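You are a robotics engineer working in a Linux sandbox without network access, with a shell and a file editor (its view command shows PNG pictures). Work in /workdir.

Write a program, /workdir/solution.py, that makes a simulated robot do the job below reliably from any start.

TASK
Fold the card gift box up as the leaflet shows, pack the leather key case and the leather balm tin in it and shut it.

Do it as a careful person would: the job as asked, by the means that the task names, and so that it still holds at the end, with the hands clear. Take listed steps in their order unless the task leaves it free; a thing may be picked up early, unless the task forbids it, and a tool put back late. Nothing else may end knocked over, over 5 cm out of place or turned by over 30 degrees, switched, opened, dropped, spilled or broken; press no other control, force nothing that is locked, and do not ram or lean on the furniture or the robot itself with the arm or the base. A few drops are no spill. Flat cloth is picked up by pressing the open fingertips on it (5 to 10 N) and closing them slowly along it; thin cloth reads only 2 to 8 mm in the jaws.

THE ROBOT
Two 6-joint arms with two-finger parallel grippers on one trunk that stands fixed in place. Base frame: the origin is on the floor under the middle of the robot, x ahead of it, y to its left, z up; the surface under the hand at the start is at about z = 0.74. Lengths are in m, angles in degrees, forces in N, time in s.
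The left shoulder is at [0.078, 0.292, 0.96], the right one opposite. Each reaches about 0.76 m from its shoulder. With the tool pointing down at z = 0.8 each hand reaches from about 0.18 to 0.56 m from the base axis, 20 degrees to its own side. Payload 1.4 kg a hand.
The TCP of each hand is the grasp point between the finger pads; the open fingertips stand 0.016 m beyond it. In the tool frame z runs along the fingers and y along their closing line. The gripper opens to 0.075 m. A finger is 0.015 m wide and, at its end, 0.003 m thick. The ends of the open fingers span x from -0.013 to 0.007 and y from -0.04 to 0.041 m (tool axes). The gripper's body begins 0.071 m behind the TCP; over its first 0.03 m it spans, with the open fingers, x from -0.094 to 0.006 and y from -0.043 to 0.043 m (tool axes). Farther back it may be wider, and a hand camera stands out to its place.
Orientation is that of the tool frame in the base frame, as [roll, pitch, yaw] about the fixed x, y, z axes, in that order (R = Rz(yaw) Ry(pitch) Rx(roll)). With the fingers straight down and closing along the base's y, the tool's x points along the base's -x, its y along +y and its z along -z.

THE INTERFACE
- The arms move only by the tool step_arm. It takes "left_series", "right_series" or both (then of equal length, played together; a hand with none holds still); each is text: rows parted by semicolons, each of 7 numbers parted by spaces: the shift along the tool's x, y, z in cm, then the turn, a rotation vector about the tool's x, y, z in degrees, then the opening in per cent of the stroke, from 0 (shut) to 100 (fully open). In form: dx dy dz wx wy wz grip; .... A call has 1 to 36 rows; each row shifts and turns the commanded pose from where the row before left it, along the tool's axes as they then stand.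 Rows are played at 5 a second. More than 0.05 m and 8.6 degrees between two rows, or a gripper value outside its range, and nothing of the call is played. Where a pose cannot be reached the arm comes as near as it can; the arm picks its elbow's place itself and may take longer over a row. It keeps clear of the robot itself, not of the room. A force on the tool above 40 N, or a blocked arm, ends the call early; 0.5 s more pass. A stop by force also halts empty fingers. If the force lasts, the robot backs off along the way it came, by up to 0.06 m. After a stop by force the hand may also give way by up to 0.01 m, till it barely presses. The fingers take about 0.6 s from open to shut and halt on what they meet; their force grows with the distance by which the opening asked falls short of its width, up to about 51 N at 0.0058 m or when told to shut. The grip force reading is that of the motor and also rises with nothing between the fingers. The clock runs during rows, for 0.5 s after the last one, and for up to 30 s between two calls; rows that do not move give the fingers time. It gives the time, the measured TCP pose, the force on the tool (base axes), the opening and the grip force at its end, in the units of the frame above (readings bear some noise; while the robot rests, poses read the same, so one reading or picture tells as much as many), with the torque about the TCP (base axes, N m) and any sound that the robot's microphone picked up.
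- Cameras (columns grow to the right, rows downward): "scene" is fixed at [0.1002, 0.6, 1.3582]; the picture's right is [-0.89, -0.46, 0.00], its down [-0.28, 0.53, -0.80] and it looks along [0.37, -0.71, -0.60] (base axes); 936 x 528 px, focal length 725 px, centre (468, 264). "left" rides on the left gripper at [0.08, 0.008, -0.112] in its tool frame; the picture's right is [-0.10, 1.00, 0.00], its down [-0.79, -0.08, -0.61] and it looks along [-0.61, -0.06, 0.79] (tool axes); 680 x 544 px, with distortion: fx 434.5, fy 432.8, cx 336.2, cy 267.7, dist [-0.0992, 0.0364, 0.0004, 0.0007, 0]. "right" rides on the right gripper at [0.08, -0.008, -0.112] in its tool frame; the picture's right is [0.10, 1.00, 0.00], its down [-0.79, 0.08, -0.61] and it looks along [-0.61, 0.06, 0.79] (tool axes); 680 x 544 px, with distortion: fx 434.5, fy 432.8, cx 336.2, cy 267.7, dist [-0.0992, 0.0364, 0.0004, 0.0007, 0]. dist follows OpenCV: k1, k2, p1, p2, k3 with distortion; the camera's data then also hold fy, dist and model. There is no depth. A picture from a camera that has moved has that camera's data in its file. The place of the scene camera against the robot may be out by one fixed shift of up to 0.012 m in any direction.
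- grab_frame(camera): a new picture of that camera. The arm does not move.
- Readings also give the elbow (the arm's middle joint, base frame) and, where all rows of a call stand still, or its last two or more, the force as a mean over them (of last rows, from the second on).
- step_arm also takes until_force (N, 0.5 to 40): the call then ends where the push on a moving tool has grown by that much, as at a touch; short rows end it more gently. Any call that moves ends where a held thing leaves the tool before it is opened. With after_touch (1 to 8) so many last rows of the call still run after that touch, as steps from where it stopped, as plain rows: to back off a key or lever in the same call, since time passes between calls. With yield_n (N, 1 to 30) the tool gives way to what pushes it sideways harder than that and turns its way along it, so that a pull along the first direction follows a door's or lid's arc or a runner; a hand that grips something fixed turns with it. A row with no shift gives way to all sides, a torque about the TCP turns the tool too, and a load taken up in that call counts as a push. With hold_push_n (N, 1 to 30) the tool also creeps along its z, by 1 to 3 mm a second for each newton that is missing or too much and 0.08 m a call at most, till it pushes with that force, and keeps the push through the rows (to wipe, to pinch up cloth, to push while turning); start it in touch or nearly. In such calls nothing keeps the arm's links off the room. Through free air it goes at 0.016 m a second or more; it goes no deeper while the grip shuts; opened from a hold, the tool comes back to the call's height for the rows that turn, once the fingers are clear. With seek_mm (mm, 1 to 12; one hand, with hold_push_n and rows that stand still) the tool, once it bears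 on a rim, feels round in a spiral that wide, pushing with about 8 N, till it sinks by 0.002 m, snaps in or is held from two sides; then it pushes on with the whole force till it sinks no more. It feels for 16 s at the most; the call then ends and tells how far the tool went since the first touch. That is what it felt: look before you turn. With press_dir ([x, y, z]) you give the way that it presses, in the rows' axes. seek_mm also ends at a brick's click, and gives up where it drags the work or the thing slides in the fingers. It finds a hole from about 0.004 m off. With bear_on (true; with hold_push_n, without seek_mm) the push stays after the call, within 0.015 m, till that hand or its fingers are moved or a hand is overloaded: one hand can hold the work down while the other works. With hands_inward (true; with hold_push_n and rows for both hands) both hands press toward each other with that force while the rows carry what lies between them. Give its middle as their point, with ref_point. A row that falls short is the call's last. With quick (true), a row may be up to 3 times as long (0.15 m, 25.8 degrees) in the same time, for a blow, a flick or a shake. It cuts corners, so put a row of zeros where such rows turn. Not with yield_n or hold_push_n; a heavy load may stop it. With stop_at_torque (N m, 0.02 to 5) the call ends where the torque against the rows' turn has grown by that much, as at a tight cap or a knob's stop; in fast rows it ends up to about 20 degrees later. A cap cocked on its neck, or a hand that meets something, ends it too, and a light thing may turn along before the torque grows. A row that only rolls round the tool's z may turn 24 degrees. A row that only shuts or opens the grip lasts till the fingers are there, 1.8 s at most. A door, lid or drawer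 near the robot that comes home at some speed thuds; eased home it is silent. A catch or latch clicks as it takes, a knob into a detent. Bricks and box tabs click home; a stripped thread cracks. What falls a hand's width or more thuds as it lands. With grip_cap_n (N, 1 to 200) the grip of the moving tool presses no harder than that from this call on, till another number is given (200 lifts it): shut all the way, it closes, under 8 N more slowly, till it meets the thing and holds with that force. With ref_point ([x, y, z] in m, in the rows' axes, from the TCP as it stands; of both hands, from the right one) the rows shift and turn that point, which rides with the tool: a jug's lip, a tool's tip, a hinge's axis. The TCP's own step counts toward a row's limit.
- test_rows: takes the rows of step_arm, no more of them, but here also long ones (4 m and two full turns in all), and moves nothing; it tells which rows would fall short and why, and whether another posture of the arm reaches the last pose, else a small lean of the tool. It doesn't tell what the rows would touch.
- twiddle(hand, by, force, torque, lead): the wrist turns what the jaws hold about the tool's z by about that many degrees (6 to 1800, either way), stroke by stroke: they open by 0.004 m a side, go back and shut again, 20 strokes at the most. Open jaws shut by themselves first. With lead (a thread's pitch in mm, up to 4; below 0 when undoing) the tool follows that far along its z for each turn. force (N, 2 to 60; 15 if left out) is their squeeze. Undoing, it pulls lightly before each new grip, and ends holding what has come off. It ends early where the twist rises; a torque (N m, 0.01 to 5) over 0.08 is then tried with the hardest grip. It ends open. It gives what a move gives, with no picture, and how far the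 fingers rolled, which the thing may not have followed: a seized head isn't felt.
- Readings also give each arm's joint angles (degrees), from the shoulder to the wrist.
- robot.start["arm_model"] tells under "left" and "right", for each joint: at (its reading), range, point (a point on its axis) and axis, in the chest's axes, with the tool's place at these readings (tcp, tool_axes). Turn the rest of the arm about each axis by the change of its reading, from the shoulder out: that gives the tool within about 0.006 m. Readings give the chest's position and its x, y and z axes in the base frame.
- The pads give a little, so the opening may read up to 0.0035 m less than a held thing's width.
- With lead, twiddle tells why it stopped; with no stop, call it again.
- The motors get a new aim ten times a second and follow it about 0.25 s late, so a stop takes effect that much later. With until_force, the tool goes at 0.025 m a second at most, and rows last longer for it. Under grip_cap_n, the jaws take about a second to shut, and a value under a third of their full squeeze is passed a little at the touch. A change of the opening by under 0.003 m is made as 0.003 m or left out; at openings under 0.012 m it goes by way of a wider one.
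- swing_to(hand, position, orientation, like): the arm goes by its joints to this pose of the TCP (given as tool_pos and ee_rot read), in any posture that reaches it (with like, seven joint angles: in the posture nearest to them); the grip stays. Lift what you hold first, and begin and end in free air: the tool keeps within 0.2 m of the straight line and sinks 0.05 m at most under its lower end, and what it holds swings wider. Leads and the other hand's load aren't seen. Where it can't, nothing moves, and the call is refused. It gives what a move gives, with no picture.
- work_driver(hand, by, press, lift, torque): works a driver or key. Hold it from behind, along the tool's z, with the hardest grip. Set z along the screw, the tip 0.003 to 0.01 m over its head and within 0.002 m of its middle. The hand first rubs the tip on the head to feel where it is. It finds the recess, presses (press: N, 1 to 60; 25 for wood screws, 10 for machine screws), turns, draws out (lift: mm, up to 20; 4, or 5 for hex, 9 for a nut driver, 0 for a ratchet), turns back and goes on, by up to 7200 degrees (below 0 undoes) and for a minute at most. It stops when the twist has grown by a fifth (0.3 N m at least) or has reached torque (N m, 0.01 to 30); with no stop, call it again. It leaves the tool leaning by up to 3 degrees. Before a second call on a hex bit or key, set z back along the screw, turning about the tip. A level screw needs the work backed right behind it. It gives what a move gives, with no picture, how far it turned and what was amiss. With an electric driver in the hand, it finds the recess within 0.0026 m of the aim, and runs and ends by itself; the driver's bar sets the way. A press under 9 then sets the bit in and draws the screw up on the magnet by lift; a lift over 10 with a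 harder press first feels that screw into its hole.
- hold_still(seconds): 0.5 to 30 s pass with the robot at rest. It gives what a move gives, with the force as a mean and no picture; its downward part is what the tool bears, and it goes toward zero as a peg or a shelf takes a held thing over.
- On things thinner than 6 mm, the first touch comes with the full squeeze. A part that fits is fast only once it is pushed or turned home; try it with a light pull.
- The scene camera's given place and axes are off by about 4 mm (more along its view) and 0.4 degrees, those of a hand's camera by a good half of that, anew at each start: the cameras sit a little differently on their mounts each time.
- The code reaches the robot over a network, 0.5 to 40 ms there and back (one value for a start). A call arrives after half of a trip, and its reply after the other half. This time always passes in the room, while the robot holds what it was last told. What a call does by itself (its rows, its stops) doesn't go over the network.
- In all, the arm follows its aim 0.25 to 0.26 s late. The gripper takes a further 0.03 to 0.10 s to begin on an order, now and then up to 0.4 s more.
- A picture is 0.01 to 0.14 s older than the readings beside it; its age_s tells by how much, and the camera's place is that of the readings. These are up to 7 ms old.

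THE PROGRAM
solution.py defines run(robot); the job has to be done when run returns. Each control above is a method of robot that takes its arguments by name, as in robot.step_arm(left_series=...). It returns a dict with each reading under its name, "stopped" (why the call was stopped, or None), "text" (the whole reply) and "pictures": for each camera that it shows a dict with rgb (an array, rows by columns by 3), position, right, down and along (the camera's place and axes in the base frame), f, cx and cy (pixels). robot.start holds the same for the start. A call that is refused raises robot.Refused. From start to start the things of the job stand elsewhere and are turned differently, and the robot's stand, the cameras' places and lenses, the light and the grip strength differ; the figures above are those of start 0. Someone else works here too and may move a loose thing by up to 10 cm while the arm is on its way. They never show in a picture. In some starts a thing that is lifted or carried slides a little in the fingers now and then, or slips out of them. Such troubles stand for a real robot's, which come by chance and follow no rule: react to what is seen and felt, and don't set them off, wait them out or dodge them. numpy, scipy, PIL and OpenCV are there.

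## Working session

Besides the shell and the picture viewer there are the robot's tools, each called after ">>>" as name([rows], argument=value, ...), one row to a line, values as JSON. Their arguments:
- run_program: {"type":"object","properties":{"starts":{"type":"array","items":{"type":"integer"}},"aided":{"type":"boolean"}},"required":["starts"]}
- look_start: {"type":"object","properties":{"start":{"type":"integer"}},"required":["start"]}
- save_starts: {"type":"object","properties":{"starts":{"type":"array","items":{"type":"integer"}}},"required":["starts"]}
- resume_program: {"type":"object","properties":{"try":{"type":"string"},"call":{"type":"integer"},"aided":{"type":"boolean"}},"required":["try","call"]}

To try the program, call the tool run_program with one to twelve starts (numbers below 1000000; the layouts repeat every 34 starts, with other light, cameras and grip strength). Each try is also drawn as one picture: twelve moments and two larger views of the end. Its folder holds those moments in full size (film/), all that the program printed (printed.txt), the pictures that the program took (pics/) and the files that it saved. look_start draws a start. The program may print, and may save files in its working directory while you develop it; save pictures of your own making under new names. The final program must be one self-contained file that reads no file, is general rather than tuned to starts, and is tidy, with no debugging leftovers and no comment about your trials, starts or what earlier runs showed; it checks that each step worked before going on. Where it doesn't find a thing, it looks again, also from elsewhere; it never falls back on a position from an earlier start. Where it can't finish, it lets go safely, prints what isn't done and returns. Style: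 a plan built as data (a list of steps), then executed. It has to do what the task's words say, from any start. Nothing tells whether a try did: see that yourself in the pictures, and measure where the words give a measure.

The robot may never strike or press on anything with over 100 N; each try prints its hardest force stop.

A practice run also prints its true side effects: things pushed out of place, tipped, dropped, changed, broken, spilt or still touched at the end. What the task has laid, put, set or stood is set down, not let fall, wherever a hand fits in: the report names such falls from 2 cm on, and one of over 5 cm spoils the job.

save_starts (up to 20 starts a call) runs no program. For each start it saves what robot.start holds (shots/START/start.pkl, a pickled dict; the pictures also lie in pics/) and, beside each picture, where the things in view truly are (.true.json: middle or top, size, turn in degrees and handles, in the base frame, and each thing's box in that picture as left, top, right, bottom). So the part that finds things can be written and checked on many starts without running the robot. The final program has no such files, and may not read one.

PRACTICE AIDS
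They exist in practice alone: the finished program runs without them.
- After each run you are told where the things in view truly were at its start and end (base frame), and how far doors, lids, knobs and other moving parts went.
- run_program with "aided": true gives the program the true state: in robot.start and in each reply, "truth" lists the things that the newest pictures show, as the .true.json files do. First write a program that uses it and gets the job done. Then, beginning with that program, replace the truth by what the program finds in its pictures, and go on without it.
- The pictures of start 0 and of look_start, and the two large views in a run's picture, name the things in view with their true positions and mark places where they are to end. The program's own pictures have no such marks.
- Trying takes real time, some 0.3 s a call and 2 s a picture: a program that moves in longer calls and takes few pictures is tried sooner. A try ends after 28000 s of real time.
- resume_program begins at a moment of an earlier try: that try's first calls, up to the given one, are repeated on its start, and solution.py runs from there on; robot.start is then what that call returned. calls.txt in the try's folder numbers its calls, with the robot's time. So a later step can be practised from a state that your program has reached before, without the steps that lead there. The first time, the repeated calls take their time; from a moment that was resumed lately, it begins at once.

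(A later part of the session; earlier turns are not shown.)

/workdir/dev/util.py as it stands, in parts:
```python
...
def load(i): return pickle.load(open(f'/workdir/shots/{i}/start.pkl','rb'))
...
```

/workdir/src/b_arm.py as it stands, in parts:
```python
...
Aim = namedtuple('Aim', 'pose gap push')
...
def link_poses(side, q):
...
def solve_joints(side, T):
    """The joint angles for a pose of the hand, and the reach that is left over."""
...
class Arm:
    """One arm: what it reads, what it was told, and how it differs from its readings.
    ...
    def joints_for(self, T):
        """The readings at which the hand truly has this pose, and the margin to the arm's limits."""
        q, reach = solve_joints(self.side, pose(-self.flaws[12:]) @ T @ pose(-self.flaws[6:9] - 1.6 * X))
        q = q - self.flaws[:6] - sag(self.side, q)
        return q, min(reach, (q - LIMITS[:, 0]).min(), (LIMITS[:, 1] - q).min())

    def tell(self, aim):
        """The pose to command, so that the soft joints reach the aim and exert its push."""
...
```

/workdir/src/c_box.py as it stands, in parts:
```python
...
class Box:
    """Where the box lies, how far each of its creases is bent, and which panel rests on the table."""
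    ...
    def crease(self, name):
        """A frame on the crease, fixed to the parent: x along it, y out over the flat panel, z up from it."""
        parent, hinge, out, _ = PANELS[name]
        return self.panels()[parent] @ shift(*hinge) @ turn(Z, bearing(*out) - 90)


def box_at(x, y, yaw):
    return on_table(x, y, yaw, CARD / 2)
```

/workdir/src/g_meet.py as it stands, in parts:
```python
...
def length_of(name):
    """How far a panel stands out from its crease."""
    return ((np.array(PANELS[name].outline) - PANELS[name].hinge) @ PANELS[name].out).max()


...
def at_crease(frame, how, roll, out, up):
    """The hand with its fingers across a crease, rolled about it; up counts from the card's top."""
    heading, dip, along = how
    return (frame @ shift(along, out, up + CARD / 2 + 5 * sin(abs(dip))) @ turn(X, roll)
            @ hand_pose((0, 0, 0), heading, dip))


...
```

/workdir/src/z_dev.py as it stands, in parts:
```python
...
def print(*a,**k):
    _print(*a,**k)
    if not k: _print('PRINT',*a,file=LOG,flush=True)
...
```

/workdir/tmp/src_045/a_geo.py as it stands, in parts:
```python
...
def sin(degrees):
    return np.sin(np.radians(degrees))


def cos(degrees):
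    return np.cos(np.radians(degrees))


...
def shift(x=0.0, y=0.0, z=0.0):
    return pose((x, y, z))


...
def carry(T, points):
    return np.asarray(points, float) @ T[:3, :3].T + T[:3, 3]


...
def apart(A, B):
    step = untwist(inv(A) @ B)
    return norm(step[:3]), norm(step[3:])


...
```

```bash
cd /workdir; cat src/e_*.py; cat dev/all.py dev/load.py dev/show.py dev/brief.py
```

```text
# ---------------------------------------------------------------- finding things

Shape = namedtuple('Shape', 'length width height rounding')
THINGS = {'balm tin': Shape(52.0, 52.0, 21.0, 26.0), 'key case': Shape(100.0, 48.0, 20.0, 8.0)}
LEAFLET_WIDTH, LEAFLET_LEAN = 430.0, 30.0

# The table's near and left edges, and the middle of the leaflet's lower edge with x pointing away from the robot.
Table = namedtuple('Table', 'near left leaflet')


def plan_points(pitch, height=0.0):
    x, y = np.meshgrid(np.arange(60, 860, pitch), np.arange(-600, 660, pitch))
    return np.dstack([x, y, np.full_like(x, TABLE + height, float)])


def pale_plan(views, points):
    """The table seen from above: 1 where it is pale, -1 on wood, 0 where the views don't tell."""
    layers = np.array([view.at(view.pale, points) for view in views]) * 2 - 1
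    return np.nansum(layers, 0) / np.maximum(np.isfinite(layers).sum(0), 1)


def best_match(layers, points, pattern, yaws, allowed=True):
    """Where, and turned how, the layers of a plan agree best with the weights that pattern(x, y) gives."""
    pitch, (radius, weights) = points[0, 1, 0] - points[0, 0, 0], pattern
    x, y = np.meshgrid(*[np.arange(-(radius // pitch), radius // pitch + 1) * pitch] * 2)
    best = (-np.inf, None)
    for yaw in yaws:
        kernels = weights(x * cos(yaw) + y * sin(yaw), y * cos(yaw) - x * sin(yaw))
        score = sum(cv2.filter2D(np.nan_to_num(layer).astype(np.float32), -1, kernel.astype(np.float32),
                                 borderType=cv2.BORDER_CONSTANT) for layer, kernel in zip(layers, kernels))
        score = np.where(allowed, score, -np.inf)
        spot = np.unravel_index(score.argmax(), score.shape)
        if score[spot] > best[0]:
            best = (score[spot], on_table(*points[spot][:2], yaw))
    return best


def mean_over(region):
    return region / max(region.sum(), 1)


def beyond_blank(x, y):
    """How far points of the box's frame lie outside the flat blank; below 0 inside."""
    blank = np.zeros((800, 800), np.uint8)
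    for outline in OUTLINES.values():
        cv2.fillPoly(blank, [np.int32(outline[:, :2] + 400)], 1)
    blank = cv2.morphologyEx(blank, cv2.MORPH_CLOSE, np.ones((7, 7), np.uint8))
    depth = cv2.distanceTransform(1 - blank, cv2.DIST_L2, 3) - cv2.distanceTransform(blank, cv2.DIST_L2, 3)
    return sample(depth, np.dstack([x, y]) + 400)


def blank_weights(x, y):
    beyond = beyond_blank(x, y)
    return [mean_over(beyond < 0) + mean_over((beyond < 0) & (beyond > -30)) - 2 * mean_over((beyond > 0) & (beyond < 30))]


def leaflet_weights(x, y):
    face = (x > 0) & (x < 50) & (abs(y) < LEAFLET_WIDTH / 2)
    return [mean_over(face) - mean_over((x > -35) & (x < 12) & (abs(y) < LEAFLET_WIDTH / 2 + 45) & ~face)]


def case_weights(x, y):
    from_seam = np.maximum(abs(x) - 45, abs(y) - 18.5)
    return [0.35 * (mean_over(from_seam < -3) - mean_over(abs(from_seam - 28) < 4)),
            0.65 * (mean_over(abs(from_seam) < 1.6) - mean_over(abs(abs(from_seam) - 6) < 2))]


def tin_weights(x, y):
    radius = np.hypot(x, y)
    return [0.6 * (mean_over(radius < 21.5) - mean_over((radius > 23) & (radius < 33))),
            0.4 * (mean_over(radius < 26) - mean_over((radius > 28) & (radius < 36)))]


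def find_blank(views):
    """The flat blank, roughly, from cameras that may look some degrees off. None if it doesn't show."""
    points = plan_points(6)
    plan = pale_plan(views, points)
    score, place = best_match([plan], points, (330, blank_weights), range(0, 360, 6))
    if score < 1.0:
        return None
    ends = [Box(place @ shift(z=CARD / 2) @ turn(Z, flip, np.array([0, 52, 0.0]))) for flip in (0, 180)]
    return max(ends, key=lambda box: sum(fit_box(view, box, (0.01, 0.01), (15, 5), {}, FAR_SEARCH).share**2
                                         for view in views))


def find_table(views, blank):
    """The table's edges and the leaflet, with the flat blank left out. None if they don't show."""
    points = plan_points(4)
    plan = pale_plan(views, points) * (beyond_blank(*carry(inv(blank.place), points)[..., :2].transpose(2, 0, 1)) > 22)
    x, y = points[0, :, 0], points[:, 0, 1]
    near = x[np.cumsum(plan[abs(y) < 380].sum(0) * (x < 480)).argmax()]
    left = y[np.cumsum(-plan[:, (x > near + 30) & (x < near + 300)].sum(1) - 0.1).argmax()]
    allowed = (points[..., 0] > near + 250) & (abs(points[..., 1]) < 350)
    score, leaflet = best_match([plan], points, (270, leaflet_weights), range(-24, 25, 2), allowed)
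    return Table(near, left, leaflet) if score > 0.9 else None


def find_thing(view, name, table, height=0.0):
    """The key case or the tin in a picture, and how well it matches, from 0 to 1."""
    points = plan_points(2, THINGS[name].height + height)
    allowed = (points[..., 0] > table.near) & (points[..., 1] < table.left) & (to_leaflet(table, points) > 15)
    if name == 'balm tin':
        layers = [view.at(layer, points) for layer in (ramp(-view.redness, 0.45, 0.65), view.pale)]
        return best_match(layers, points, (40, tin_weights), [0], allowed)
    bright = cv2.morphologyEx(np.log(view.light + 3), cv2.MORPH_TOPHAT, np.ones((11, 11), np.uint8))
    layers = [view.at(layer, points) for layer in (ramp(view.redness, 0.04, 0.2), ramp(bright, 0.1, 0.5))]
    rough = yaw_of(best_match(layers, points, (92, case_weights), range(0, 180, 6), allowed)[1])
    return best_match(layers, points, (92, case_weights), rough + np.arange(-3, 4, 1.5), allowed)


def to_leaflet(table, points):
    """How far points lie from the leaflet; below 0 behind its face."""
    x, y, z = np.moveaxis(carry(inv(table.leaflet), points), -1, 0)
    ahead, beside = z * sin(LEAFLET_LEAN) - x * cos(LEAFLET_LEAN), abs(y) - LEAFLET_WIDTH / 2 - 25
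    return np.where(beside > 0, np.hypot(np.maximum(ahead, 0), beside), ahead)


def to_thing(name, place, points):
    """How far points lie from the key case or the tin, seen from above."""
    length, width, _, rounding = THINGS[name]
    beyond = np.abs(carry(inv(place), points)[:, :2]) - np.array([length, width]) / 2 + rounding
    return norm(np.maximum(beyond, 0), axis=1) - rounding


class Silhouette:
    """Rates a box by how well it covers what is pale on the table, and no wood, in a picture."""

    SCALE = 4

    def __init__(self, view, table, things):
        rows, columns = np.array(view.hidden.shape) // self.SCALE
        pixels = (np.dstack(np.meshgrid(np.arange(columns), np.arange(rows))) + 0.5) * self.SCALE - 0.5
        rays, eye = view.rays(pixels), view.camera[:3, 3]
        ground = eye + rays * ((TABLE - eye[2]) / np.minimum(rays[..., 2], -0.02))[..., None]
        on_wood = ((ground[..., 0] > table.near + 12) & (ground[..., 1] < table.left - 15) & (ground[..., 1] > -560)
                   & (carry(inv(table.leaflet), ground)[..., 0] < -15))
        shown = sample(view.hidden, pixels, 1) == 0
        for name, place in things.items():
            shown &= norm(np.cross(carry(place, 10 * Z) - eye, rays), axis=-1) > THINGS[name].length / 2 + 12
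        pale = cv2.resize(view.pale, (columns, rows), interpolation=cv2.INTER_AREA)
        self.view, self.votes = view, np.float32((pale * on_wood - (1 - pale)) * shown)

    def cover(self, box):
        mask, outlines = np.zeros(self.votes.shape, np.uint8), box.outlines()
        pixels = ((self.view.project(np.vstack(outlines)) + 0.5) / self.SCALE - 0.5).clip(-2000, 2000)
        for polygon in np.split(np.int32(pixels * 16), np.cumsum([len(outline) for outline in outlines])[:-1]):
            cv2.fillPoly(mask, [polygon], 1, shift=4)
        return mask

    def score(self, box):
        return float((self.votes * self.cover(box)).sum())

    def misfit(self, box):
        """The share of the box, and of what is pale, that lies well off the other."""
        cover = self.cover(box) > 0
        wrong = np.uint8(np.where(cover, self.votes < -0.5, self.votes > 0.5))
        return cv2.erode(wrong, np.ones((3, 3), np.uint8)).sum() / max((self.votes > 0.5).sum(), 1500)


def rim_score(view, box):
    """How much of the box's outlines that should show meets an edge in the picture."""
    edges = visible_edges(view, box, view.camera)
    if not len(edges.owner):
        return 0.0
    least = np.full(len(edges.owner), 0.12)
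    offset, found = nearest_edges(np.log(view.light + 8), view.hidden, edges.pixels, edges.normals, 8, least < 0, least)
    return (found * np.exp(-(offset / 5)**2) - 0.25).sum()


def track_box(view, silhouette, box, place_spread, angle_spreads):
    """Searches about the box as it was known, within the spreads, for the one that the picture shows."""
    names, rng = list(angle_spreads), np.random.default_rng(0)
    spread = np.array([place_spread[0], *place_spread, *angle_spreads.values()], float)
    middle = carry(inv(box.place), box.corners().mean(0)) * (1, 1, 0)

    def state(x):
        x = x * spread
        return box.at(box.place @ shift(x[0], x[1]) @ turn(Z, x[2], middle)).bent(
            {name: max(box.angles[name] + by, 0) for name, by in zip(names, x[3:])})

    def merit(x):
        return silhouette.score(state(x)) - 12 * np.log1p(x**2).sum()

    best, scatter = np.zeros(len(spread)), np.eye(len(spread)) * 3
    for _ in range(10):
        tries = np.vstack([best, rng.multivariate_normal(best, scatter, 70)])
        tries = tries[np.argsort([-merit(x) for x in tries])[:12]]
        scatter = 0.25 * scatter + 0.75 * (tries - best).T @ (tries - best) / len(tries)
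        best = tries[:6].mean(0)
    for k in range(3, len(spread)):
        tries = [best + np.eye(len(spread))[k] * by / spread[k]
                 for by in np.arange(-(3 * spread[k] // 4), 3 * spread[k] // 4 + 1) * 4]
        best = max(tries, key=lambda x: merit(x) + 3 * rim_score(view, state(x)))
    return fit_box(view, state(best), (3, 1), (0.7, 0.2), dict.fromkeys(names, 3.0), (12, 8, 5, 3, 3))


def experiment(robot):
    global ATTEMPTS
    ATTEMPTS=2
    go(begin(robot))
import pickle,json,glob,os,sys,time
for _f in sorted(glob.glob('/workdir/src/[a-y]_*.py')): exec(compile(open(_f).read(),_f,'exec'))
np.set_printoptions(precision=2, suppress=True, linewidth=170)
def loadpic(base):
    p=json.load(open(base+'.json')); p['rgb']=cv2.imread(base+'.png')[:,:,::-1].copy(); return p
def overlay(view,box,camera=None,im=None):
    im=view.rgb[...,::-1].copy() if im is None else im
    im[(view.hidden>0)&(cv2.erode(view.hidden,np.ones((3,3),np.uint8))==0)]=(255,0,255)
    e=visible_edges(view,box,view.camera if camera is None else camera)
    for p,b in zip(e.pixels,e.bare): cv2.circle(im,tuple(int(round(v*16)) for v in p),14,(0,255,0) if b else (255,80,0),-1,cv2.LINE_AA,4)
    return im
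def loadview(f):
    d=pickle.load(open(f,'rb'));w=d['view'];v=View(dict(rgb=w['rgb'],f=w['focal'][0],fy=w['focal'][1],cx=w['centre'][0]+.5,cy=w['centre'][1]+.5,dist=w['distortion']),w['camera']);v.hidden=w['hidden']
    return v,(Box(*d['true']) if d.get('true') else None),(Box(*d['prior']) if d['prior'] else None),d
"""show.py out.png view.pkl...: pictures with the true box's edges."""
exec(open('/workdir/dev/load.py').read())
ims=[]
for f in sys.argv[2:]:
    v,t,p,d=loadview(f);im=overlay(v,t or p);cv2.putText(im,f[5:].replace('views/',''),(5,20),0,.6,(255,255,255),2);ims.append(im)
while len(ims)%2 and len(ims)>1: ims.append(ims[0]*0)
cv2.imwrite(sys.argv[1],np.vstack([np.hstack(ims[i:i+2]) for i in range(0,len(ims),2)]))
"""Short form of a run's logs: brief.py RUN [from-step-text [to-step-text]]; with a range, all lines of it."""
import sys,glob,re
for d in sorted(glob.glob('/workdir/runs/%s*'%sys.argv[1])):
    L=open(d+'/log.txt').read().split('\n');print('==',d.split('/')[-1])
    if len(sys.argv)>2:
        on=False
        for l in L:
            if l.startswith('STEP'):
                if sys.argv[2] in l: on=True
                elif on and (len(sys.argv)<4 or sys.argv[3] in l): break
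            if on and 'TEXT' not in l[:9] or on and 'heard' in l: print(re.sub(r' +',' ',l.replace('; the commanded pose is now the measured one',''))[:160])
        continue
    out='';A={}
    for l in L:
        if l.startswith('STEP'): out+=' '.join('%s=%s'%kv for kv in A.items())+'\n'+l[5:].replace(' call ',' @').rsplit(' ',1)[0]+': ';A={}
        elif ' look ' in l:
            m=re.search(r'm(\S+) s\d+ \S+ \S+ \S+ (.*)\| err (\[.*\]) (\S+) (.*)m(\S+)',l)
            if m:
                e=[abs(int(x)) for x in m[3][1:-1].split()];da=[abs(int(a.split('=')[1])-int(b.split('=')[1])) for a,b in zip(m[2].split(),m[5].split())]
                if max(e)>4 or abs(float(m[4]))>1.5 or max(da+[0])>7 or float(m[1])>.01: out+='<look%s m%s %s err%s %s true %s> '%(l.split()[0],m[1],m[2].strip(),m[3],m[4],m[5].strip())
            elif 'err' not in l:
                m=re.search(r'm(\S+) s\d+',l)
                if float(m[1])>.01: out+='<look%s m%s> '%(l.split()[0],m[1])
        elif 'calibrated' in l: out+='<%s> '%' '.join(l.split()[2:5])
        elif ' find ' in l: out+='<%s> '%' '.join(l.split()[4:5]+l.split('err')[1].split() if 'err' in l else l.split()[4:7])
        elif l.startswith(('PRINT','GAVE','DONE','Trace','  File')) or 'Error' in l: out+='\n    '+l[:190]+' '
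        elif 'STOP' in l[:9] and 'held' in l: out+='(left) '
        elif 'heard' in l: out+='(%s) '%l.split('heard:')[1].strip()
        elif '|' in l: A.update(re.findall(r'([a-z]{1,2}[+-]?)=(-?\d+)',l.split('|')[-1]))
    print((out+' '.join('%s=%s'%kv for kv in A.items())).strip())
```

```bash
cd /workdir; python3 dev/brief.py 048; ls runs | tail -12; ls runs/048_start1
```

```text
== 048_start1
find the blank, the leaflet and the things @0 t=0: <5 miss 0.72> <18 miss 1.21> 
put the balm tin aside @43 t=65: <0.74 [-1 4] 0 z750> <0.72 [-3 7] 0 z750> 
put the key case aside @55 t=91: <0.69 [-3 5] 0 z750> <0.65 [-6 6] -0 z750> 
fold one side up @65 t=110: <look86 m0.001 s-=116 err[-17 1] -0.2 true s-=81> s-=81 fe-=-1 be-=-1
fold the other side up @86 t=157: <look91 m0.059 s+=23 err[-14 -7] 6.6 true s+=1> 
    PRINT Trying to fold the other side up: the side+ has not come up 
    PRINT Trying to fold the other side up: the robot stopped early (stopped in row 5 (right hand): the force on the tool passed its limit at 40 N (the readings are from after the stop); the com 
    GAVE UP fold the other side up s-=81
== 048_start23
find the blank, the leaflet and the things @0 t=0: <6 miss 1.08> <22 miss 1.23> 
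put the balm tin aside @43 t=65: <0.82 [1 1] 0 z750> <0.82 [0 4] 0 z750> 
put the key case aside @54 t=88: <0.71 [0 3] -0 z750> <0.71 [0 3] 1 z750> 
fold one side up @65 t=106: 
    PRINT Trying to fold one side up: the robot stopped early (stopped in row 3 (left hand): the arm was blocked (hand on something outside); the commanded pose is now the measured one) 
    PRINT Trying to fold one side up: the robot stopped early (stopped in row 3 (left hand): the arm was blocked; the commanded pose is now the measured one) 
    GAVE UP fold one side up s+=24
== 048_start26
find the blank, the leaflet and the things @0 t=0: <6 miss 1.24> <22 miss 1.35> 
put the balm tin aside @43 t=68: <0.77 [-4 3] -0 z750> 
    PRINT Trying to put the balm tin aside: the balm tin is not between the fingers <0.50 [-9 1] -0 z750> <0.79 [-8 3] -0 z750> 
put the key case aside @68 t=122: <0.72 [-6 5] -1 z750> <0.73 [-7 5] -0 z750> 
fold one side up @80 t=145: 
    PRINT Trying to fold one side up: the robot stopped early (stopped in row 3 (right hand): the arm was blocked (hand on something outside); the commanded pose is now the measured one) 
    PRINT Trying to fold one side up: the robot stopped early (stopped in row 3 (right hand): the arm was blocked (hand on something outside); the commanded pose is now the measured one) 
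    GAVE UP fold one side up s+=26
== 048_start27
find the blank, the leaflet and the things @0 t=0: <6 miss 1.67> <22 miss 1.64> 
put the balm tin aside @43 t=68: <0.80 [-4 5] -0 z750> <0.82 [-5 6] -0 z750> 
put the key case aside @53 t=98: <0.66 [-5 7] 0 z750> <0.63 [-8 8] -1 z750> 
fold one side up @64 t=117: 
    PRINT Trying to fold one side up: the robot stopped early (stopped in row 3 (right hand): the arm was blocked (hand on something outside); the commanded pose is now the measured one) s-=81 fe-=-1 be-=-1
fold the other side up @110 t=218: (thud) 
    PRINT Trying to fold the other side up: the side+ has not come up <look139 m0.000 s+=0 s-=87 err[223 664] -18.6 true s+=0 s-=80> 
    PRINT Trying to fold the other side up: the box does not show as it should 
    GAVE UP fold the other side up s-=81
045_start3
045_start31
045_start6
046_start0
046_start24
046_start26
046_start9
047_start9
048_start1
048_start23
048_start26
048_start27
calls.txt
film
film.png
log.txt
pics
printed.txt
solution.py
state_0.pkl
state_43.pkl
state_55.pkl
state_65.pkl
state_86.pkl
views
```

```bash
cd /workdir; python3 dev/brief.py 048_start23 "fold one side"; python3 dev/brief.py 048_start27 "fold one side" "zzz"
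```

```text
== 048_start23
STEP fold one side up call 65 t=106 01:47:51
 chose grip:2 L (180, 20, 0) room 14
 67 look L m0.000 s7097 359 -84 10 s+=-0 | err [0 2] 0.0 s+=-0 m0.000 
 chose grip:2 L (180, 20, 0) room 17
 68 prise:14 L[110 4 3] a[2 -2 5] F[-6 7 1] g74.5/0 | 359 -87 10 
 72 prise:18 L[107 6 -6] a[4 -4 8] F[-1 2 26] g74.5/0 | 359 -87 10 
 73 prise:20 L[101 7 -6] a[5 -4 8] F[3 -1 24] g62.8/14 | 360 -87 10 
 74 prise:27 L[99 8 0] a[8 -5 9] F[4 -3 22] g62.2/10 | 360 -87 10 s+=14 
 75 prise:27 L[95 7 6] a[9 -4 8] F[2 0 22] g60.5/9 | 360 -87 10 s+=28 
 76 prise:27 L[101 5 10] a[5 -3 9] F[2 -1 18] g48.8/6 | 357 -87 10 s+=33 
 STOP 77 stopped in row 3 (left hand): the arm was blocked (hand on something outside)
 77 prise:27 L[94 3 10] a[-1 -1 0] F[1 -2 0] g15.8/0 | 358 -86 10 s+=12 
PRINT Trying to fold one side up: the robot stopped early (stopped in row 3 (left hand): the arm was blocked (hand on something outside))
 78 withdraw:10 L[100 3 17] a[-5 0 -7] F[0 1 2] g40.5/0 | 357 -87 9 
 81 withdraw:10 R[-184 -335 207] a[0 0 0] F[0 0 0] g75.0/0 | 356 -87 10 
 84 look L m0.000 s5409 356 -86 9 s+=12 s-=1 | err [1 1] -0.1 s+=12 s-=0 m0.000 
 chose grip:2 L (180, 20, 0) room 18
 86 look L m0.000 s7162 354 -85 9 s+=11 | err [-1 2] -0.1 s+=12 m0.000 
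 chose grip:2 L (180, 20, 0) room 22
 87 prise:14 L[109 3 12] a[1 -1 1] F[0 0 1] g75.0/0 | 356 -87 9 
 91 prise:18 L[105 5 -6] a[5 -3 8] F[0 0 24] g75.0/0 | 356 -87 9 
 92 prise:20 L[99 5 -6] a[4 -4 8] F[5 -3 24] g63.8/11 | 357 -87 10 
 93 prise:27 L[96 6 1] a[7 -4 8] F[2 -2 23] g62.2/11 | 357 -87 10 s+=28 
 94 prise:27 L[93 5 6] a[9 -4 8] F[2 -2 22] g60.0/8 | 357 -87 10 s+=41 
 95 prise:27 L[96 3 11] a[6 -2 8] F[0 1 19] g52.2/5 | 354 -87 9 s+=50 
 STOP 96 stopped in row 3 (left hand): the arm was blocked
 96 prise:27 L[103 1 23] a[-1 -1 0] F[0 -1 0] g43.5/0 | 354 -89 9 s+=24 
PRINT Trying to fold one side up: the robot stopped early (stopped in row 3 (left hand): the arm was blocked)
 97 withdraw:10 L[105 2 27] a[-2 -1 -3] F[0 1 1] g68.5/0 | 353 -89 9 
 100 withdraw:10 R[-176 -336 207] a[0 0 0] F[1 -1 1] g75.0/0 | 353 -89 9 
GAVE UP fold one side up

== 048_start27
STEP fold one side up call 64 t=117 01:48:14
 chose drag:3 R ((0, 90), -161, 0) room 30
 66 drag:7 R[11 91 2] a[23 15 -1] F[-7 -3 11] g74.9/0 | 484 -66 162 
 67 drag:10 R[12 91 2] a[22 15 -1] F[-6 -3 11] g74.9/0 | 459 -66 162 
 68 drag:12 R[10 91 33] a[3 0 0] F[2 2 -1] g74.9/0 | 459 -66 162 
 70 look R m0.000 s5131 459 -67 162 | err [0 0] 0.1 m0.000 
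 chose grip:2 R (0, 20, 25) room 23
 72 look R m0.000 s5030 458 -66 162 s-=1 | err [1 0] -0.2 s-=0 m0.000 
 chose grip:2 R (0, 20, 25) room 23
 73 prise:14 R[-110 25 6] a[0 0 2] F[-7 -5 0] g74.9/0 | 459 -66 162 
 77 prise:18 R[-107 31 -3] a[-3 -6 4] F[4 2 26] g74.9/0 | 459 -66 162 
 78 prise:20 R[-101 31 -3] a[-2 -5 5] F[-4 -1 24] g62.9/11 | 462 -67 162 
 79 prise:27 R[-98 32 3] a[-5 -6 5] F[-4 0 26] g62.2/16 | 462 -67 162 s-=14 
 80 prise:27 R[-95 31 8] a[-7 -5 6] F[-2 1 25] g61.0/10 | 462 -67 162 s-=27 
 81 prise:27 R[-97 30 14] a[-4 -5 5] F[-2 -1 14] g52.8/1 | 459 -66 162 s-=37 
 STOP 82 stopped in row 3 (right hand): the arm was blocked (hand on something outside)
 82 prise:27 R[-93 29 10] a[1 -1 0] F[-1 -2 -2] g11.5/0 | 459 -66 162 s-=14 
PRINT Trying to fold one side up: the robot stopped early (stopped in row 3 (right hand): the arm was blocked (hand on something outside))
 83 withdraw:10 L[377 -419 209] a[1 0 0] F[1 1 -1] g74.9/0 | 459 -66 162 
 85 withdraw:10 R[-88 28 6] a[-2 -1 2] F[0 1 0] g0.0/0 | 459 -66 162 
 89 look L m0.000 s3989 459 -65 162 s+=1 s-=14 | err [0 -1] -0.3 s+=0 s-=14 m0.000 
 chose grip:2 R (0, 20, 25) room 23
 92 look R m0.000 s5057 457 -67 162 s-=14 | err [1 2] -0.3 s-=14 m0.000 
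 chose grip:2 R (0, 20, 25) room 23
 93 prise:14 R[-108 27 14] a[-1 0 2] F[0 0 0] g74.6/0 | 459 -66 162 
 97 prise:18 R[-105 31 -3] a[-4 -4 5] F[2 2 26] g74.4/0 | 459 -66 162 
 98 prise:20 R[-99 31 -3] a[-3 -4 4] F[-3 -1 25] g62.4/13 | 461 -67 162 
 99 prise:27 R[-97 32 3] a[-6 -5 5] F[-2 0 25] g60.7/12 | 461 -67 162 s-=29 
 100 prise:27 R[-93 32 8] a[-8 -5 6] F[-1 1 23] g58.3/9 | 461 -67 162 s-=42 
 101 prise:27 R[-97 30 13] a[-5 -3 6] F[0 3 19] g49.9/6 | 458 -66 162 s-=50 
 102 prise:27 R[-97 29 15] a[-3 -2 9] F[-1 1 16] g46.1/8 | 456 -65 162 s-=57 
 104 prise:33 R[-117 28 2] a[-4 -1 2] F[4 3 17] g65.0/0 | 456 -65 162 s-=24 
 105 stand_up:9 R[-89 28 30] a[1 1 -2] F[4 4 4] g4.1/6 | 458 -63 162 s-=85 
 106 overbend:7 R[-61 27 14] a[4 2 -3] F[-2 0 6] g9.1/3 | 461 -63 161 s-=137 fe-=-3 be-=-3 
 108 overbend:12 R[-87 30 69] a[0 1 -2] F[0 -1 -1] g45.4/0 | 461 -62 162 s-=81 fe-=-1 be-=-1 
 110 look R m0.000 s4450 460 -64 162 s-=84 | err [0 2] 0.1 s-=81 m0.000 
STEP fold the other side up call 110 t=218 01:51:19
 111 take_wall:2 R[-86 36 29] a[-3 1 1] F[1 1 1] g2.2/57 | 459 -61 162 s-=87 
 112 carry_box:7 R[-88 37 29] a[-2 -1 1] F[6 9 2] g2.2/57 | 473 -19 150 
 113 let_go:1 R[-90 44 74] a[-2 1 0] F[8 9 -2] g45.4/0 | 473 -18 150 s-=81 
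 chose grip:2 R (180, 20, -25) room 17
 115 look R m0.000 s4954 471 -21 150 s+=-0 | err [1 3] 0.2 s+=0 m0.000 
 chose grip:2 R (180, 20, -25) room 23
 116 prise:14 R[112 31 6] a[0 -2 1] F[-1 -5 -1] g74.9/0 | 473 -18 150 
 120 prise:18 R[101 34 -5] a[-3 -9 6] F[3 2 28] g74.6/0 | 458 -18 148 tilt35
 TEXT 121 heard: thud
 121 prise:20 R[193 230 -66] a[-49 -68 68] F[1 0 0] g28.6/0 | 536 145 170 tilt28
 122 prise:27 R[183 226 -59] a[-34 -66 67] F[5 4 2] g0.0/20 | 536 145 170 tilt28
 123 prise:27 R[169 223 -57] a[-21 -63 69] F[2 3 1] g0.0/23 | 536 145 170 tilt28
 124 prise:27 R[175 222 -49] a[-29 -61 66] F[12 5 10] g0.0/23 | 536 145 170 tilt28
 125 prise:27 R[180 221 -39] a[-37 -59 60] F[16 4 12] g0.0/22 | 536 145 170 tilt28
 127 prise:33 R[185 197 -39] a[-30 -39 42] F[-2 -2 -1] g65.0/0 | 536 145 170 tilt28
 128 stand_up:9 R[133 178 11] a[-8 -9 16] F[1 2 -2] g0.0/42 | 536 145 170 tilt28
PRINT Trying to fold the other side up: the side+ has not come up
 129 withdraw:10 L[355 -247 208] a[1 0 0] F[1 1 0] g74.9/0 | 536 145 170 tilt28
 130 withdraw:10 R[142 207 107] a[0 -1 -2] F[-1 -2 -3] g0.0/42 | 536 145 170 tilt28
 133 look L m0.000 s-0 233 95 153 s+=1 s-=91 | err [290 103] -16.8 s+=0 s-=80 m3.253 
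 136 look R m0.000 s-1 214 124 151 s+=0 s-=35 | err [314 77] -19.2 s+=0 s-=80 m1.865 
 139 look L m0.000 s0 200 -470 151 s+=0 s-=87 | err [223 664] -18.6 s+=0 s-=80 m3.654 
 142 look R m0.000 s-4 223 85 150 s+=1 s-=65 | err [298 114] -20.1 s+=0 s-=80 m1.329 
 145 look L m0.000 s-4 282 76 149 s+=2 s-=81 | err [238 112] -21.1 s+=0 s-=80 m2.223 
 148 look R m0.000 s-0 224 7 153 s+=6 s-=91 | err [283 191] -16.9 s+=0 s-=80 m2.979 
PRINT Trying to fold the other side up: the box does not show as it should
 149 withdraw:10 L[356 -246 207] a[0 0 0] F[0 -1 1] g74.9/0 | 536 145 170 tilt28
 150 withdraw:10 R[145 189 219] a[1 -1 0] F[0 0 0] g74.6/0 | 536 145 170 tilt28
GAVE UP fold the other side up
```

```bash
cd /workdir; python3 dev/brief.py 048_start1 "fold one side" "zzz"; python3 dev/brief.py 046_start9 "fold one side" "turn the front"
```

```text
== 048_start1
STEP fold one side up call 65 t=110 01:48:05
 chose grip:2 R (0, 10, 0) room 23
 68 look R m0.000 s4824 359 -49 174 s-=-0 | err [0 2] -0.2 s-=-0 m0.000 
 chose grip:2 R (0, 10, 0) room 22
 69 prise:14 R[-112 3 6] a[0 -1 1] F[-1 -1 1] g74.9/0 | 359 -47 174 
 73 prise:18 R[-109 5 -3] a[-2 -3 4] F[2 2 25] g74.9/0 | 359 -47 174 
 74 prise:20 R[-103 5 -3] a[-2 -3 4] F[-3 0 23] g61.9/16 | 360 -47 174 
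 75 prise:27 R[-99 5 3] a[-7 -3 5] F[-3 -1 24] g61.2/12 | 360 -47 174 s-=15 
 76 prise:27 R[-96 6 8] a[-8 -4 6] F[-2 0 26] g59.3/11 | 360 -47 174 s-=27 
 77 prise:27 R[-98 6 11] a[-5 -4 7] F[-1 -2 20] g49.8/7 | 358 -47 174 s-=35 
 78 prise:27 R[-98 6 14] a[-3 -3 8] F[-2 -1 18] g46.4/10 | 357 -47 174 s-=42 
 80 prise:33 R[-119 4 1] a[-3 -2 2] F[2 2 15] g65.0/0 | 356 -46 174 s-=12 
 81 stand_up:9 R[-88 5 41] a[-2 -2 -15] F[0 0 10] g2.3/58 | 355 -46 174 s-=88 
 82 overbend:7 R[-55 4 22] a[6 1 -3] F[-2 0 7] g6.8/3 | 358 -44 174 s-=138 fe-=-4 be-=-4 
 84 overbend:12 R[-91 4 68] a[0 1 -1] F[5 4 -2] g44.8/0 | 357 -43 174 s-=81 fe-=-1 be-=-1 
 86 look R m0.001 s3433 373 -46 174 s-=116 | err [-17 1] -0.2 s-=81 m0.000 
STEP fold the other side up call 86 t=157 01:49:35
 87 take_wall:2 R[-75 2 28] a[4 1 -1] F[1 1 1] g1.9/58 | 376 -45 175 s-=115 tilt1
 88 carry_box:7 R[-74 1 25] a[-3 0 2] F[2 6 2] g1.9/58 | 397 -19 151 
 89 let_go:1 R[-59 -2 68] a[0 2 0] F[0 3 -1] g44.8/0 | 395 -18 151 s-=81 
 chose grip:2 R (180, 10, 0) room 26
 91 look R m0.059 s5025 410 -18 158 s+=23 | err [-14 -7] 6.6 s+=1 m0.000 
 chose grip:2 R (180, 20, 0) room 23
 92 prise:14 R[93 6 25] a[0 -1 1] F[0 0 2] g74.9/0 | 395 -18 151 
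 96 prise:18 R[98 14 -3] a[-5 -9 5] F[-1 1 28] g74.5/0 | 395 -18 151 
 97 prise:20 R[95 14 -2] a[-7 -9 4] F[2 2 27] g69.5/8 | 395 -18 151 
 98 prise:27 R[84 11 4] a[3 -6 5] F[4 1 25] g46.7/0 | 395 -18 151 
 99 prise:27 R[72 9 5] a[12 -5 11] F[0 -3 22] g25.5/0 | 394 -18 151 
 100 prise:27 R[58 5 2] a[20 -2 19] F[-3 -4 18] g0.0/14 | 391 -17 151 
 101 prise:27 R[56 4 1] a[17 -3 24] F[0 -2 18] g0.0/15 | 391 -17 151 
 103 prise:33 R[95 8 4] a[6 -3 -1] F[-3 -3 14] g65.4/0 | 391 -17 151 
 104 stand_up:9 R[80 9 12] a[-3 -14 15] F[0 1 -1] g0.0/42 | 396 -27 152 
PRINT Trying to fold the other side up: the side+ has not come up
 105 withdraw:10 L[373 -341 209] a[0 0 0] F[0 3 -1] g74.9/0 | 396 -27 152 
 106 withdraw:10 R[74 36 110] a[1 0 -2] F[0 0 -2] g0.0/42 | 396 -27 152 
 109 look L m0.000 s5343 397 -26 152 s+=1 s-=84 | err [-1 -1] 0.3 s+=0 s-=81 m0.000 
 chose grip:2 R (180, 10, 0) room 25
 112 look R m0.000 s4693 395 -28 152 s+=1 | err [0 1] 0.1 s+=0 m0.000 
 chose grip:2 R (180, 10, 0) room 26
 113 prise:14 R[112 3 4] a[0 -2 2] F[0 0 1] g74.5/0 | 396 -27 152 
 117 prise:18 R[113 6 -1] a[-2 -4 1] F[0 -1 26] g74.5/0 | 396 -27 152 
 STOP 118 stopped in row 5 (right hand): the force on the tool passed its limit at 40 N (the readings are from after the stop); the commanded pose is now the me
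 118 prise:20 R[107 1 4] a[-1 0 0] F[5 1 28] g65.7/1 | 393 -25 152 
PRINT Trying to fold the other side up: the robot stopped early (stopped in row 5 (right hand): the force on the tool passed its limit at 40 N (the readings are
 119 withdraw:10 L[368 -340 210] a[1 0 0] F[0 0 0] g74.9/0 | 393 -25 152 
 121 withdraw:10 R[118 19 83] a[-2 -2 2] F[0 0 -2] g74.9/0 | 399 -29 151 
GAVE UP fold the other side up

== 046_start9
STEP fold one side up call 65 t=117 01:15:35
 chose grip:2 R (180, 10, -25) room 16
 68 look R m0.00 s7324 sh0.99 440 -58 148 s+=1 | err [-1 1] -0.0 s+=-0 m0.00 
 chose grip:2 R (180, 10, -25) room 16
 69 prise:13 R[111 29 5] a[0 -3 1] F[-1 0 1] g74.9/0 | 440 -57 148 
 73 prise:16 R[114 31 -1] a[-4 -5 2] F[0 1 26] g74.9/0 | 440 -57 148 
 74 prise:18 R[108 31 -2] a[-6 -5 3] F[3 0 25] g65.1/13 | 437 -56 148 
 75 prise:25 R[106 30 6] a[-3 -4 2] F[4 1 26] g64.4/8 | 438 -56 148 s+=16 
 76 prise:25 R[102 30 11] a[-1 -4 2] F[4 0 25] g62.8/9 | 438 -56 148 s+=29 
 77 prise:25 R[100 30 15] a[-2 -4 4] F[4 0 24] g57.7/8 | 438 -56 148 s+=40 
 78 prise:25 R[103 30 16] a[-7 -5 6] F[4 -1 23] g47.6/6 | 439 -57 149 s+=44 
 80 prise:31 R[123 39 3] a[-5 -14 -1] F[1 -2 16] g65.5/0 | 439 -57 149 s+=12 
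 81 stand_up:9 R[101 38 41] a[2 -8 -15] F[2 1 12] g3.9/51 | 456 -67 146 s+=74 
 82 overbend:7 R[66 37 18] a[3 1 3] F[8 8 7] g4.7/3 | 463 -61 146 s+=138 fe+=-4 be+=-4 
 84 overbend:12 R[88 30 68] a[1 1 -2] F[-1 0 -2] g44.9/0 | 442 -53 149 s+=81 fe+=-1 be+=-1 
 86 look R m0.00 s6298 sh0.91 441 -54 149 s+=83 | err [0 1] 0.0 s+=81 m0.00 
STEP fold the other side up call 86 t=163 01:17:37
 88 take_wall:2 L[89 1 30] a[-1 1 0] F[2 0 1] g2.0/47 | 441 -52 148 s+=86 
 89 carry_box:7 L[89 4 30] a[0 0 0] F[-4 1 0] g2.0/47 | 403 -18 150 
 90 let_go:1 L[91 3 76] a[2 0 -2] F[-3 1 -3] g44.5/0 | 403 -18 150 s+=81 
 chose grip:2 R (0, 10, 0) room 27
 93 look R m0.00 s6682 sh0.83 402 -20 150 s-=0 | err [-1 2] -0.3 s-=0 m0.00 
 chose grip:2 R (0, 10, 0) room 27
 94 prise:13 R[-112 5 5] a[0 -2 2] F[0 -1 0] g74.9/0 | 403 -18 150 
 97 prise:16 R[-110 6 -5] a[-3 -3 5] F[1 2 24] g74.9/0 | 403 -18 150 
 98 prise:18 R[-103 5 -4] a[-2 -2 5] F[-3 -1 23] g60.5/13 | 405 -19 150 
 99 prise:25 R[-100 6 2] a[-6 -3 6] F[-4 -2 24] g59.7/11 | 405 -19 150 s-=14 
 100 prise:25 R[-98 6 6] a[-7 -3 7] F[-4 0 24] g58.1/10 | 405 -19 150 s-=25 
 101 prise:25 R[-96 7 10] a[-7 -4 8] F[-2 1 23] g54.6/8 | 405 -19 150 s-=36 
 102 prise:25 R[-98 6 12] a[-4 -3 10] F[-5 -1 22] g46.4/13 | 403 -18 150 s-=41 
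 104 prise:31 R[-118 6 1] a[-2 -3 2] F[2 4 14] g65.5/0 | 403 -18 150 s-=11 
 105 stand_up:9 R[-96 6 40] a[5 -3 -14] F[-4 -1 8] g4.3/38 | 399 -16 150 s-=76 
 106 overbend:7 R[-55 6 23] a[2 -2 -3] F[-1 -1 7] g5.9/2 | 402 -16 151 s-=138 fe-=-4 be-=-4 
 108 overbend:12 R[-91 4 65] a[-1 1 1] F[5 6 -2] g44.9/0 | 404 -15 150 s-=81 fe-=-1 be-=-1 
 110 look R m0.00 s6110 sh0.70 401 -15 149 s-=81 | err [2 2] -0.8 s-=81 m0.00 
```

```bash
cd /workdir; grep -h "chose grip" runs/048_start26/log.txt runs/046_start24/log.txt runs/046_start26/log.txt runs/046_start0/log.txt | head -20; python3 dev/brief.py 048_start26 "fold one side" | grep -E "prise|STOP"; python3 dev/brief.py 046_start24 "fold one side" | grep -E "prise|STOP"; python3 dev/brief.py 046_start0 "fold one side" "turn the front"| grep -E "prise:2[57]|STOP"; sed -n 75,80p runs/048_start23/calls.txt | cut -c1-400
```

```text
   chose grip:2 R (0, 10, 25) room 19
   chose grip:2 R (0, 10, 25) room 22
   chose grip:2 R (0, 10, 25) room 19
   chose grip:2 R (0, 10, 25) room 21
   chose grip:2 R (0, 10, -25) room 12
   chose grip:2 R (0, 0, 0) room 15
   chose grip:2 R (0, 0, 0) room 13
   chose grip:2 R (0, 0, 0) room 16
   chose grip:2 R (0, 10, 25) room 20
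   chose grip:2 R (0, 10, 25) room 22
   chose grip:2 R (0, 10, 25) room 27
   chose grip:2 R (0, 10, 0) room 13
   chose grip:2 R (0, 10, 0) room 20
   chose grip:2 R (0, 10, 0) room 20
   chose grip:2 R (180, 10, -25) room 22
   chose grip:2 R (180, 10, -25) room 22
 84 prise:14 R[110 -26 7] a[1 0 0] F[1 1 1] g74.9/0 | 462 -197 348 
 88 prise:18 R[107 -28 -6] a[4 2 7] F[3 1 24] g74.9/0 | 462 -197 348 
 89 prise:20 R[101 -27 -6] a[4 1 7] F[6 2 24] g65.7/11 | 463 -197 348 
 90 prise:27 R[97 -27 1] a[7 1 8] F[4 1 24] g64.6/14 | 463 -197 348 s+=16 
 91 prise:27 R[95 -28 6] a[7 2 8] F[2 -1 23] g58.9/8 | 463 -197 348 s+=28 
 STOP 92 stopped in row 3 (right hand): the arm was blocked (hand on something outside)
 92 prise:27 R[104 -27 16] a[0 1 0] F[3 1 0] g35.7/0 | 462 -197 348 s+=12 
 103 prise:14 R[109 -28 10] a[1 2 3] F[-9 -2 1] g74.9/0 | 462 -197 348 
 106 prise:18 R[107 -28 -5] a[3 2 6] F[1 0 23] g74.9/0 | 462 -197 348 
 107 prise:20 R[101 -28 -5] a[4 2 7] F[6 2 22] g64.2/15 | 463 -197 348 
 108 prise:27 R[97 -28 0] a[8 2 8] F[2 1 23] g61.9/10 | 463 -197 348 s+=28 
 109 prise:27 R[97 -29 5] a[6 2 9] F[3 1 19] g53.2/7 | 463 -197 348 s+=40 
 110 prise:27 R[100 -28 8] a[2 2 10] F[2 -1 16] g46.0/9 | 461 -197 348 s+=47 
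 STOP 111 stopped in row 3 (right hand): the arm was blocked (hand on something outside)
 111 prise:27 R[101 -29 19] a[0 1 0] F[-1 0 -1] g41.0/0 | 461 -197 348 s+=26 
 77 prise:13 R[-112 4 5] a[1 -3 1] F[-2 0 1] g74.4/0 | 444 -192 206 
 81 prise:16 R[-107 -1 -4] a[-5 2 4] F[0 0 25] g73.9/0 | 444 -192 206 
 82 prise:18 R[-102 -1 -3] a[-2 2 3] F[-1 0 23] g62.9/15 | 446 -191 206 
 83 prise:25 R[-99 -1 3] a[-6 2 4] F[-5 -1 25] g62.5/11 | 446 -191 206 s-=16 
 84 prise:25 R[-95 -2 7] a[-7 3 5] F[-3 -1 26] g60.3/8 | 446 -191 206 s-=28 
 STOP 85 stopped in row 3 (right hand): the force on the tool passed its limit at 40 N (the readings are from after the stop); the commanded pose is now the me
 85 prise:25 R[-104 -1 17] a[0 1 0] F[1 1 6] g52.6/0 | 445 -192 206 s-=14 
 94 prise:13 R[-99 2 6] a[-9 -1 0] F[0 0 4] g74.8/0 | 444 -192 206 s-=5 tilt5
 98 prise:16 R[-104 0 -8] a[-4 2 8] F[-2 -1 28] g74.8/0 | 445 -191 206 s-=11 
 99 prise:18 R[-100 0 -4] a[-3 2 4] F[-5 -1 27] g62.7/16 | 445 -191 206 
 100 prise:25 R[-97 0 2] a[-7 2 5] F[-4 0 26] g61.6/9 | 445 -191 206 s-=26 
 101 prise:25 R[-92 -1 5] a[-10 3 8] F[-4 -2 27] g59.8/8 | 445 -191 206 s-=40 
 STOP 102 stopped in row 3 (right hand): the arm was blocked (hand on something outside)
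 102 prise:25 R[-106 0 17] a[0 1 0] F[1 0 7] g45.3/10 | 440 -194 207 s-=45 
 75 prise:25 R[-101 6 6] a[-4 -4 2] F[-2 0 25] g61.7/11 | 323 -49 163 s-=14 
 76 prise:25 R[-98 7 11] a[-5 -5 2] F[-2 0 26] g60.5/13 | 323 -49 163 s-=27 
 77 prise:25 R[-95 8 15] a[-6 -6 3] F[-1 3 25] g58.2/9 | 323 -49 163 s-=40 
 78 prise:25 R[-93 10 15] a[-4 -8 8] F[1 2 26] g52.6/6 | 323 -49 163 s-=49 
 97 prise:25 R[104 27 8] a[0 0 0] F[4 1 26] g63.8/14 | 396 -17 151 s+=15 
 98 prise:25 R[101 27 13] a[1 0 1] F[2 -1 25] g62.0/11 | 396 -17 151 s+=28 
 99 prise:25 R[98 26 17] a[2 0 2] F[5 1 24] g59.8/9 | 396 -17 151 s+=41 
 100 prise:25 R[100 26 18] a[-1 0 5] F[5 2 24] g51.1/6 | 398 -18 151 s+=48 
75 122.7 s step_arm
76 124.5 s step_arm
77 126.3 s step_arm
78 128.0 s step_arm
79 133.3 s step_arm
80 134.1 s swing_to
```

```bash
cd /workdir; cat > tmp/give.py <<'E'
exec(open('/workdir/dev/load.py').read())
def arm_of(side):
    a=Arm.__new__(Arm);a.side=side;a.flaws=np.zeros(15);a.lens=np.zeros(3);a.lead=np.zeros(6);a.trim=np.zeros(6);a.goal=np.zeros(6);return a
def case(tag,side,how,place,name,roll,F=26,cap=21):
    global MOST_GIVE
    MOST_GIVE=cap
    box=Box(box_at(*place));frame=box.crease(name);length=length_of(name);back=11
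    gap=back*cos(roll)+np.sqrt(length**2-(back*sin(roll))**2)
    T=at_crease(frame,how,roll,-back+(gap/2+1)*cos(roll),(gap/2+1)*sin(roll))
    pinned=carry(frame,(how[2],-back,0))-T[:3,3];push=-F*frame[:3,2]-2*frame[:3,1]
    a=arm_of(side);told=a.tell(Aim(T,0,np.r_[push,np.cross(pinned,push)]));q=a.joints_for(T)[0];qt=solve_joints(side,told)[0]
    print(tag,roll,'give',np.round(qt-q,1),'lead %.0f mm %.1f deg'%apart(told@shift(z=-15),link_poses(side,q)[-1]@shift(z=-15)),'q',np.round(q))
case('23 B','left',(180,20,0),(359,-87,10),'side+',40)
case('23 ok','left',(180,20,0),(359,-87,10),'side+',30)
case('26 B','right',(0,10,25),(463,-197,348),'side+',30)
case('26 ok','right',(0,10,25),(463,-197,348),'side+',20)
case('27 B/ok','right',(0,20,25),(459,-66,162),'side-',40)
case('27 ok','right',(0,20,25),(459,-66,162),'side-',30)
case('24 B','right',(0,0,0),(445,-191,206),'side-',30,cap=99)
case('24 ok','right',(0,0,0),(445,-191,206),'side-',20,cap=99)
case('1 ok','right',(0,10,0),(359,-47,174),'side-',40)
case('9 ok','right',(180,10,-25),(440,-57,148),'side+',40,cap=99)
case('9 ok','right',(0,10,0),(403,-18,150),'side-',40,cap=99)
case('0 ok','right',(0,10,0),(323,-49,163),'side-',40,cap=99)
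case('0 ok','right',(180,10,-25),(396,-17,151),'side+',40,cap=99)
E
python3 tmp/give.py
```

```text
23 B 40 give [ 0.7  7.4  4.6  8.3 -7.   2.3] lead 136 mm 20.9 deg q [ 53.  50.  93.  -3. 113. -42.]
23 ok 30 give [ 0.7  8.   5.   8.3 -5.4  1.6] lead 143 mm 21.8 deg q [ 50.  51.  86.   9. 104. -39.]
26 B 30 give [ 0.4  7.5  4.9  9.2 -4.   2.2] lead 138 mm 22.1 deg q [ 12.  42. 105.   1.  93. -69.]
26 ok 20 give [ 0.5  8.8  5.5  7.4 -3.5  1.7] lead 143 mm 22.2 deg q [ 11.  46.  91.  19.  88. -69.]
27 B/ok 40 give [ 0.6  6.8  4.5  9.8 -4.6  2.2] lead 134 mm 21.3 deg q [ 28.  43. 110. -16. 102. -55.]
27 ok 30 give [ 0.6  7.5  4.9  8.9 -3.4  1.6] lead 138 mm 21.6 deg q [ 26.  44. 100.  -1.  94. -53.]
24 B 30 give [ 0.2  9.3  6.3 12.7 -4.5  3.6] lead 178 mm 29.1 deg q [ 22.  40. 108.   0.  88. -93.]
24 ok 20 give [ 0.2  9.3  5.9  8.5 -5.3  2.6] lead 156 mm 24.6 deg q [ 23.  45.  94.  19.  89. -93.]
1 ok 40 give [ 0.6  6.9  4.5  8.5 -8.2  3. ] lead 125 mm 20.8 deg q [ 44.  39. 116. -12. 112. -51.]
9 ok 40 give [-0.3  7.3  3.  -7.5 13.5 -4.2] lead 93 mm 13.8 deg q [ 30.  57.  75.  59.  50. -29.]
9 ok 40 give [  0.9   9.    5.2   6.  -14.    3.8] lead 146 mm 23.5 deg q [ 43.  49.  93.  12. 123. -29.]
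0 ok 40 give [  0.7   7.7   4.8   7.6 -12.9   3.8] lead 129 mm 22.9 deg q [ 48.  36. 120.  -7. 120. -37.]
0 ok 40 give [-0.3  7.2  3.  -6.2 14.3 -4.2] lead 93 mm 14.7 deg q [ 37.  53.  82.  51.  50. -23.]
```

```bash
cd /workdir; for d in runs/04[3-8]*; do echo -n "$d $(ls $d/views 2>/dev/null | wc -l) looks $(grep -c ' look ' $d/log.txt 2>/dev/null); "; done; echo; python3 - <<'E'
import pickle
L=pickle.load(open('/workdir/tmp/lay.pkl','rb'))
print(type(L));k=list(L)[0] if isinstance(L,dict) else 0;print(L[k])
E
grep -h calibrated runs/04[68]*/log.txt | awk 'NR%2==0' | cut -c1-120; ls tmp | tr '\n' ' '
```

```text
runs/043_start9 14 looks 3; runs/044_start9 4 looks 1; runs/045_start0 6 looks 0; runs/045_start10 6 looks 0; runs/045_start13 6 looks 0; runs/045_start2 6 looks 0; runs/045_start20 6 looks 0; runs/045_start23 6 looks 0; runs/045_start24 6 looks 0; runs/045_start26 6 looks 0; runs/045_start27 6 looks 0; runs/045_start3 6 looks 0; runs/045_start31 6 looks 0; runs/045_start6 6 looks 0; runs/046_start0 38 looks 12; runs/046_start24 33 looks 7; runs/046_start26 29 looks 3; runs/046_start9 38 looks 12; runs/047_start9 0 looks 0; runs/048_start1 31 looks 5; runs/048_start23 29 looks 3; runs/048_start26 31 looks 4; runs/048_start27 38 looks 12; 
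<class 'dict'>
{'box': (np.float64(315.0), np.float64(-47.0), 164.0), 'table': (184.0, 344.0, np.float64(616.0), np.float64(-68.0), np.float64(-8.0)), 'things': {'key case': (np.float64(485.0), np.float64(186.0), -106.0), 'balm tin': (np.float64(388.0), np.float64(195.0), -122.0)}}
  43 calibrated 16 miss 1.14 321 -49 163 table [192 544 620 -72 -8] line 400 gauge [6 -2] -0.2 lens [-1.5  0.4  0.3] [-4
  43 calibrated 22 miss 1.35 501 -183 204 table [328 440 724 -264 -10] line 400 gauge [1 -5] -0.2 lens [-0.1  1.5 -0.5] 
  43 calibrated 22 miss 1.36 462 -197 348 table [320 496 708 -188 -6] line 400 gauge [-6 1] -0.4 lens [ 0.7  2.  -2. ] [
  44 calibrated 22 miss 1.21 440 -57 148 table [272 604 672 -60 -2] line 400 gauge [-8 1] 0.2 lens [ 1.1 -1.2 -0.1] [ 0.
  43 calibrated 18 miss 1.21 359 -47 174 table [236 544 620 -188 -10] line 400 gauge [3 -4] -0.4 lens [ 1.9  0.1 -1.5] [
  43 calibrated 22 miss 1.23 359 -87 10 table [180 648 620 -84 18] line 379 gauge [-4 1] 0.4 lens [-4.2  0.3  4.4] [ 0.5
  43 calibrated 22 miss 1.35 462 -197 348 table [320 496 708 -184 -6] line 400 gauge [-6 1] -0.4 lens [ 0.7  2.  -2. ] [
  43 calibrated 22 miss 1.64 530 -67 163 table [384 600 804 -120 -10] line 400 gauge [10 -1] -0.1 lens [-0.9  3.5  3.2] 
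a.png b.png body.pkl c.py c2.py c3.py c4.py c5.py c6.py c7.py f.py fit.pkl give.py k.py lay.pkl lay.py leaf.png leaf.py mean.npy ov.py ov0.png ov1.png ov2.png p.py r2.py reach.py reach2.py rect.py src_035 src_044 src_045 t.py t2.py tr.py z.png 
```

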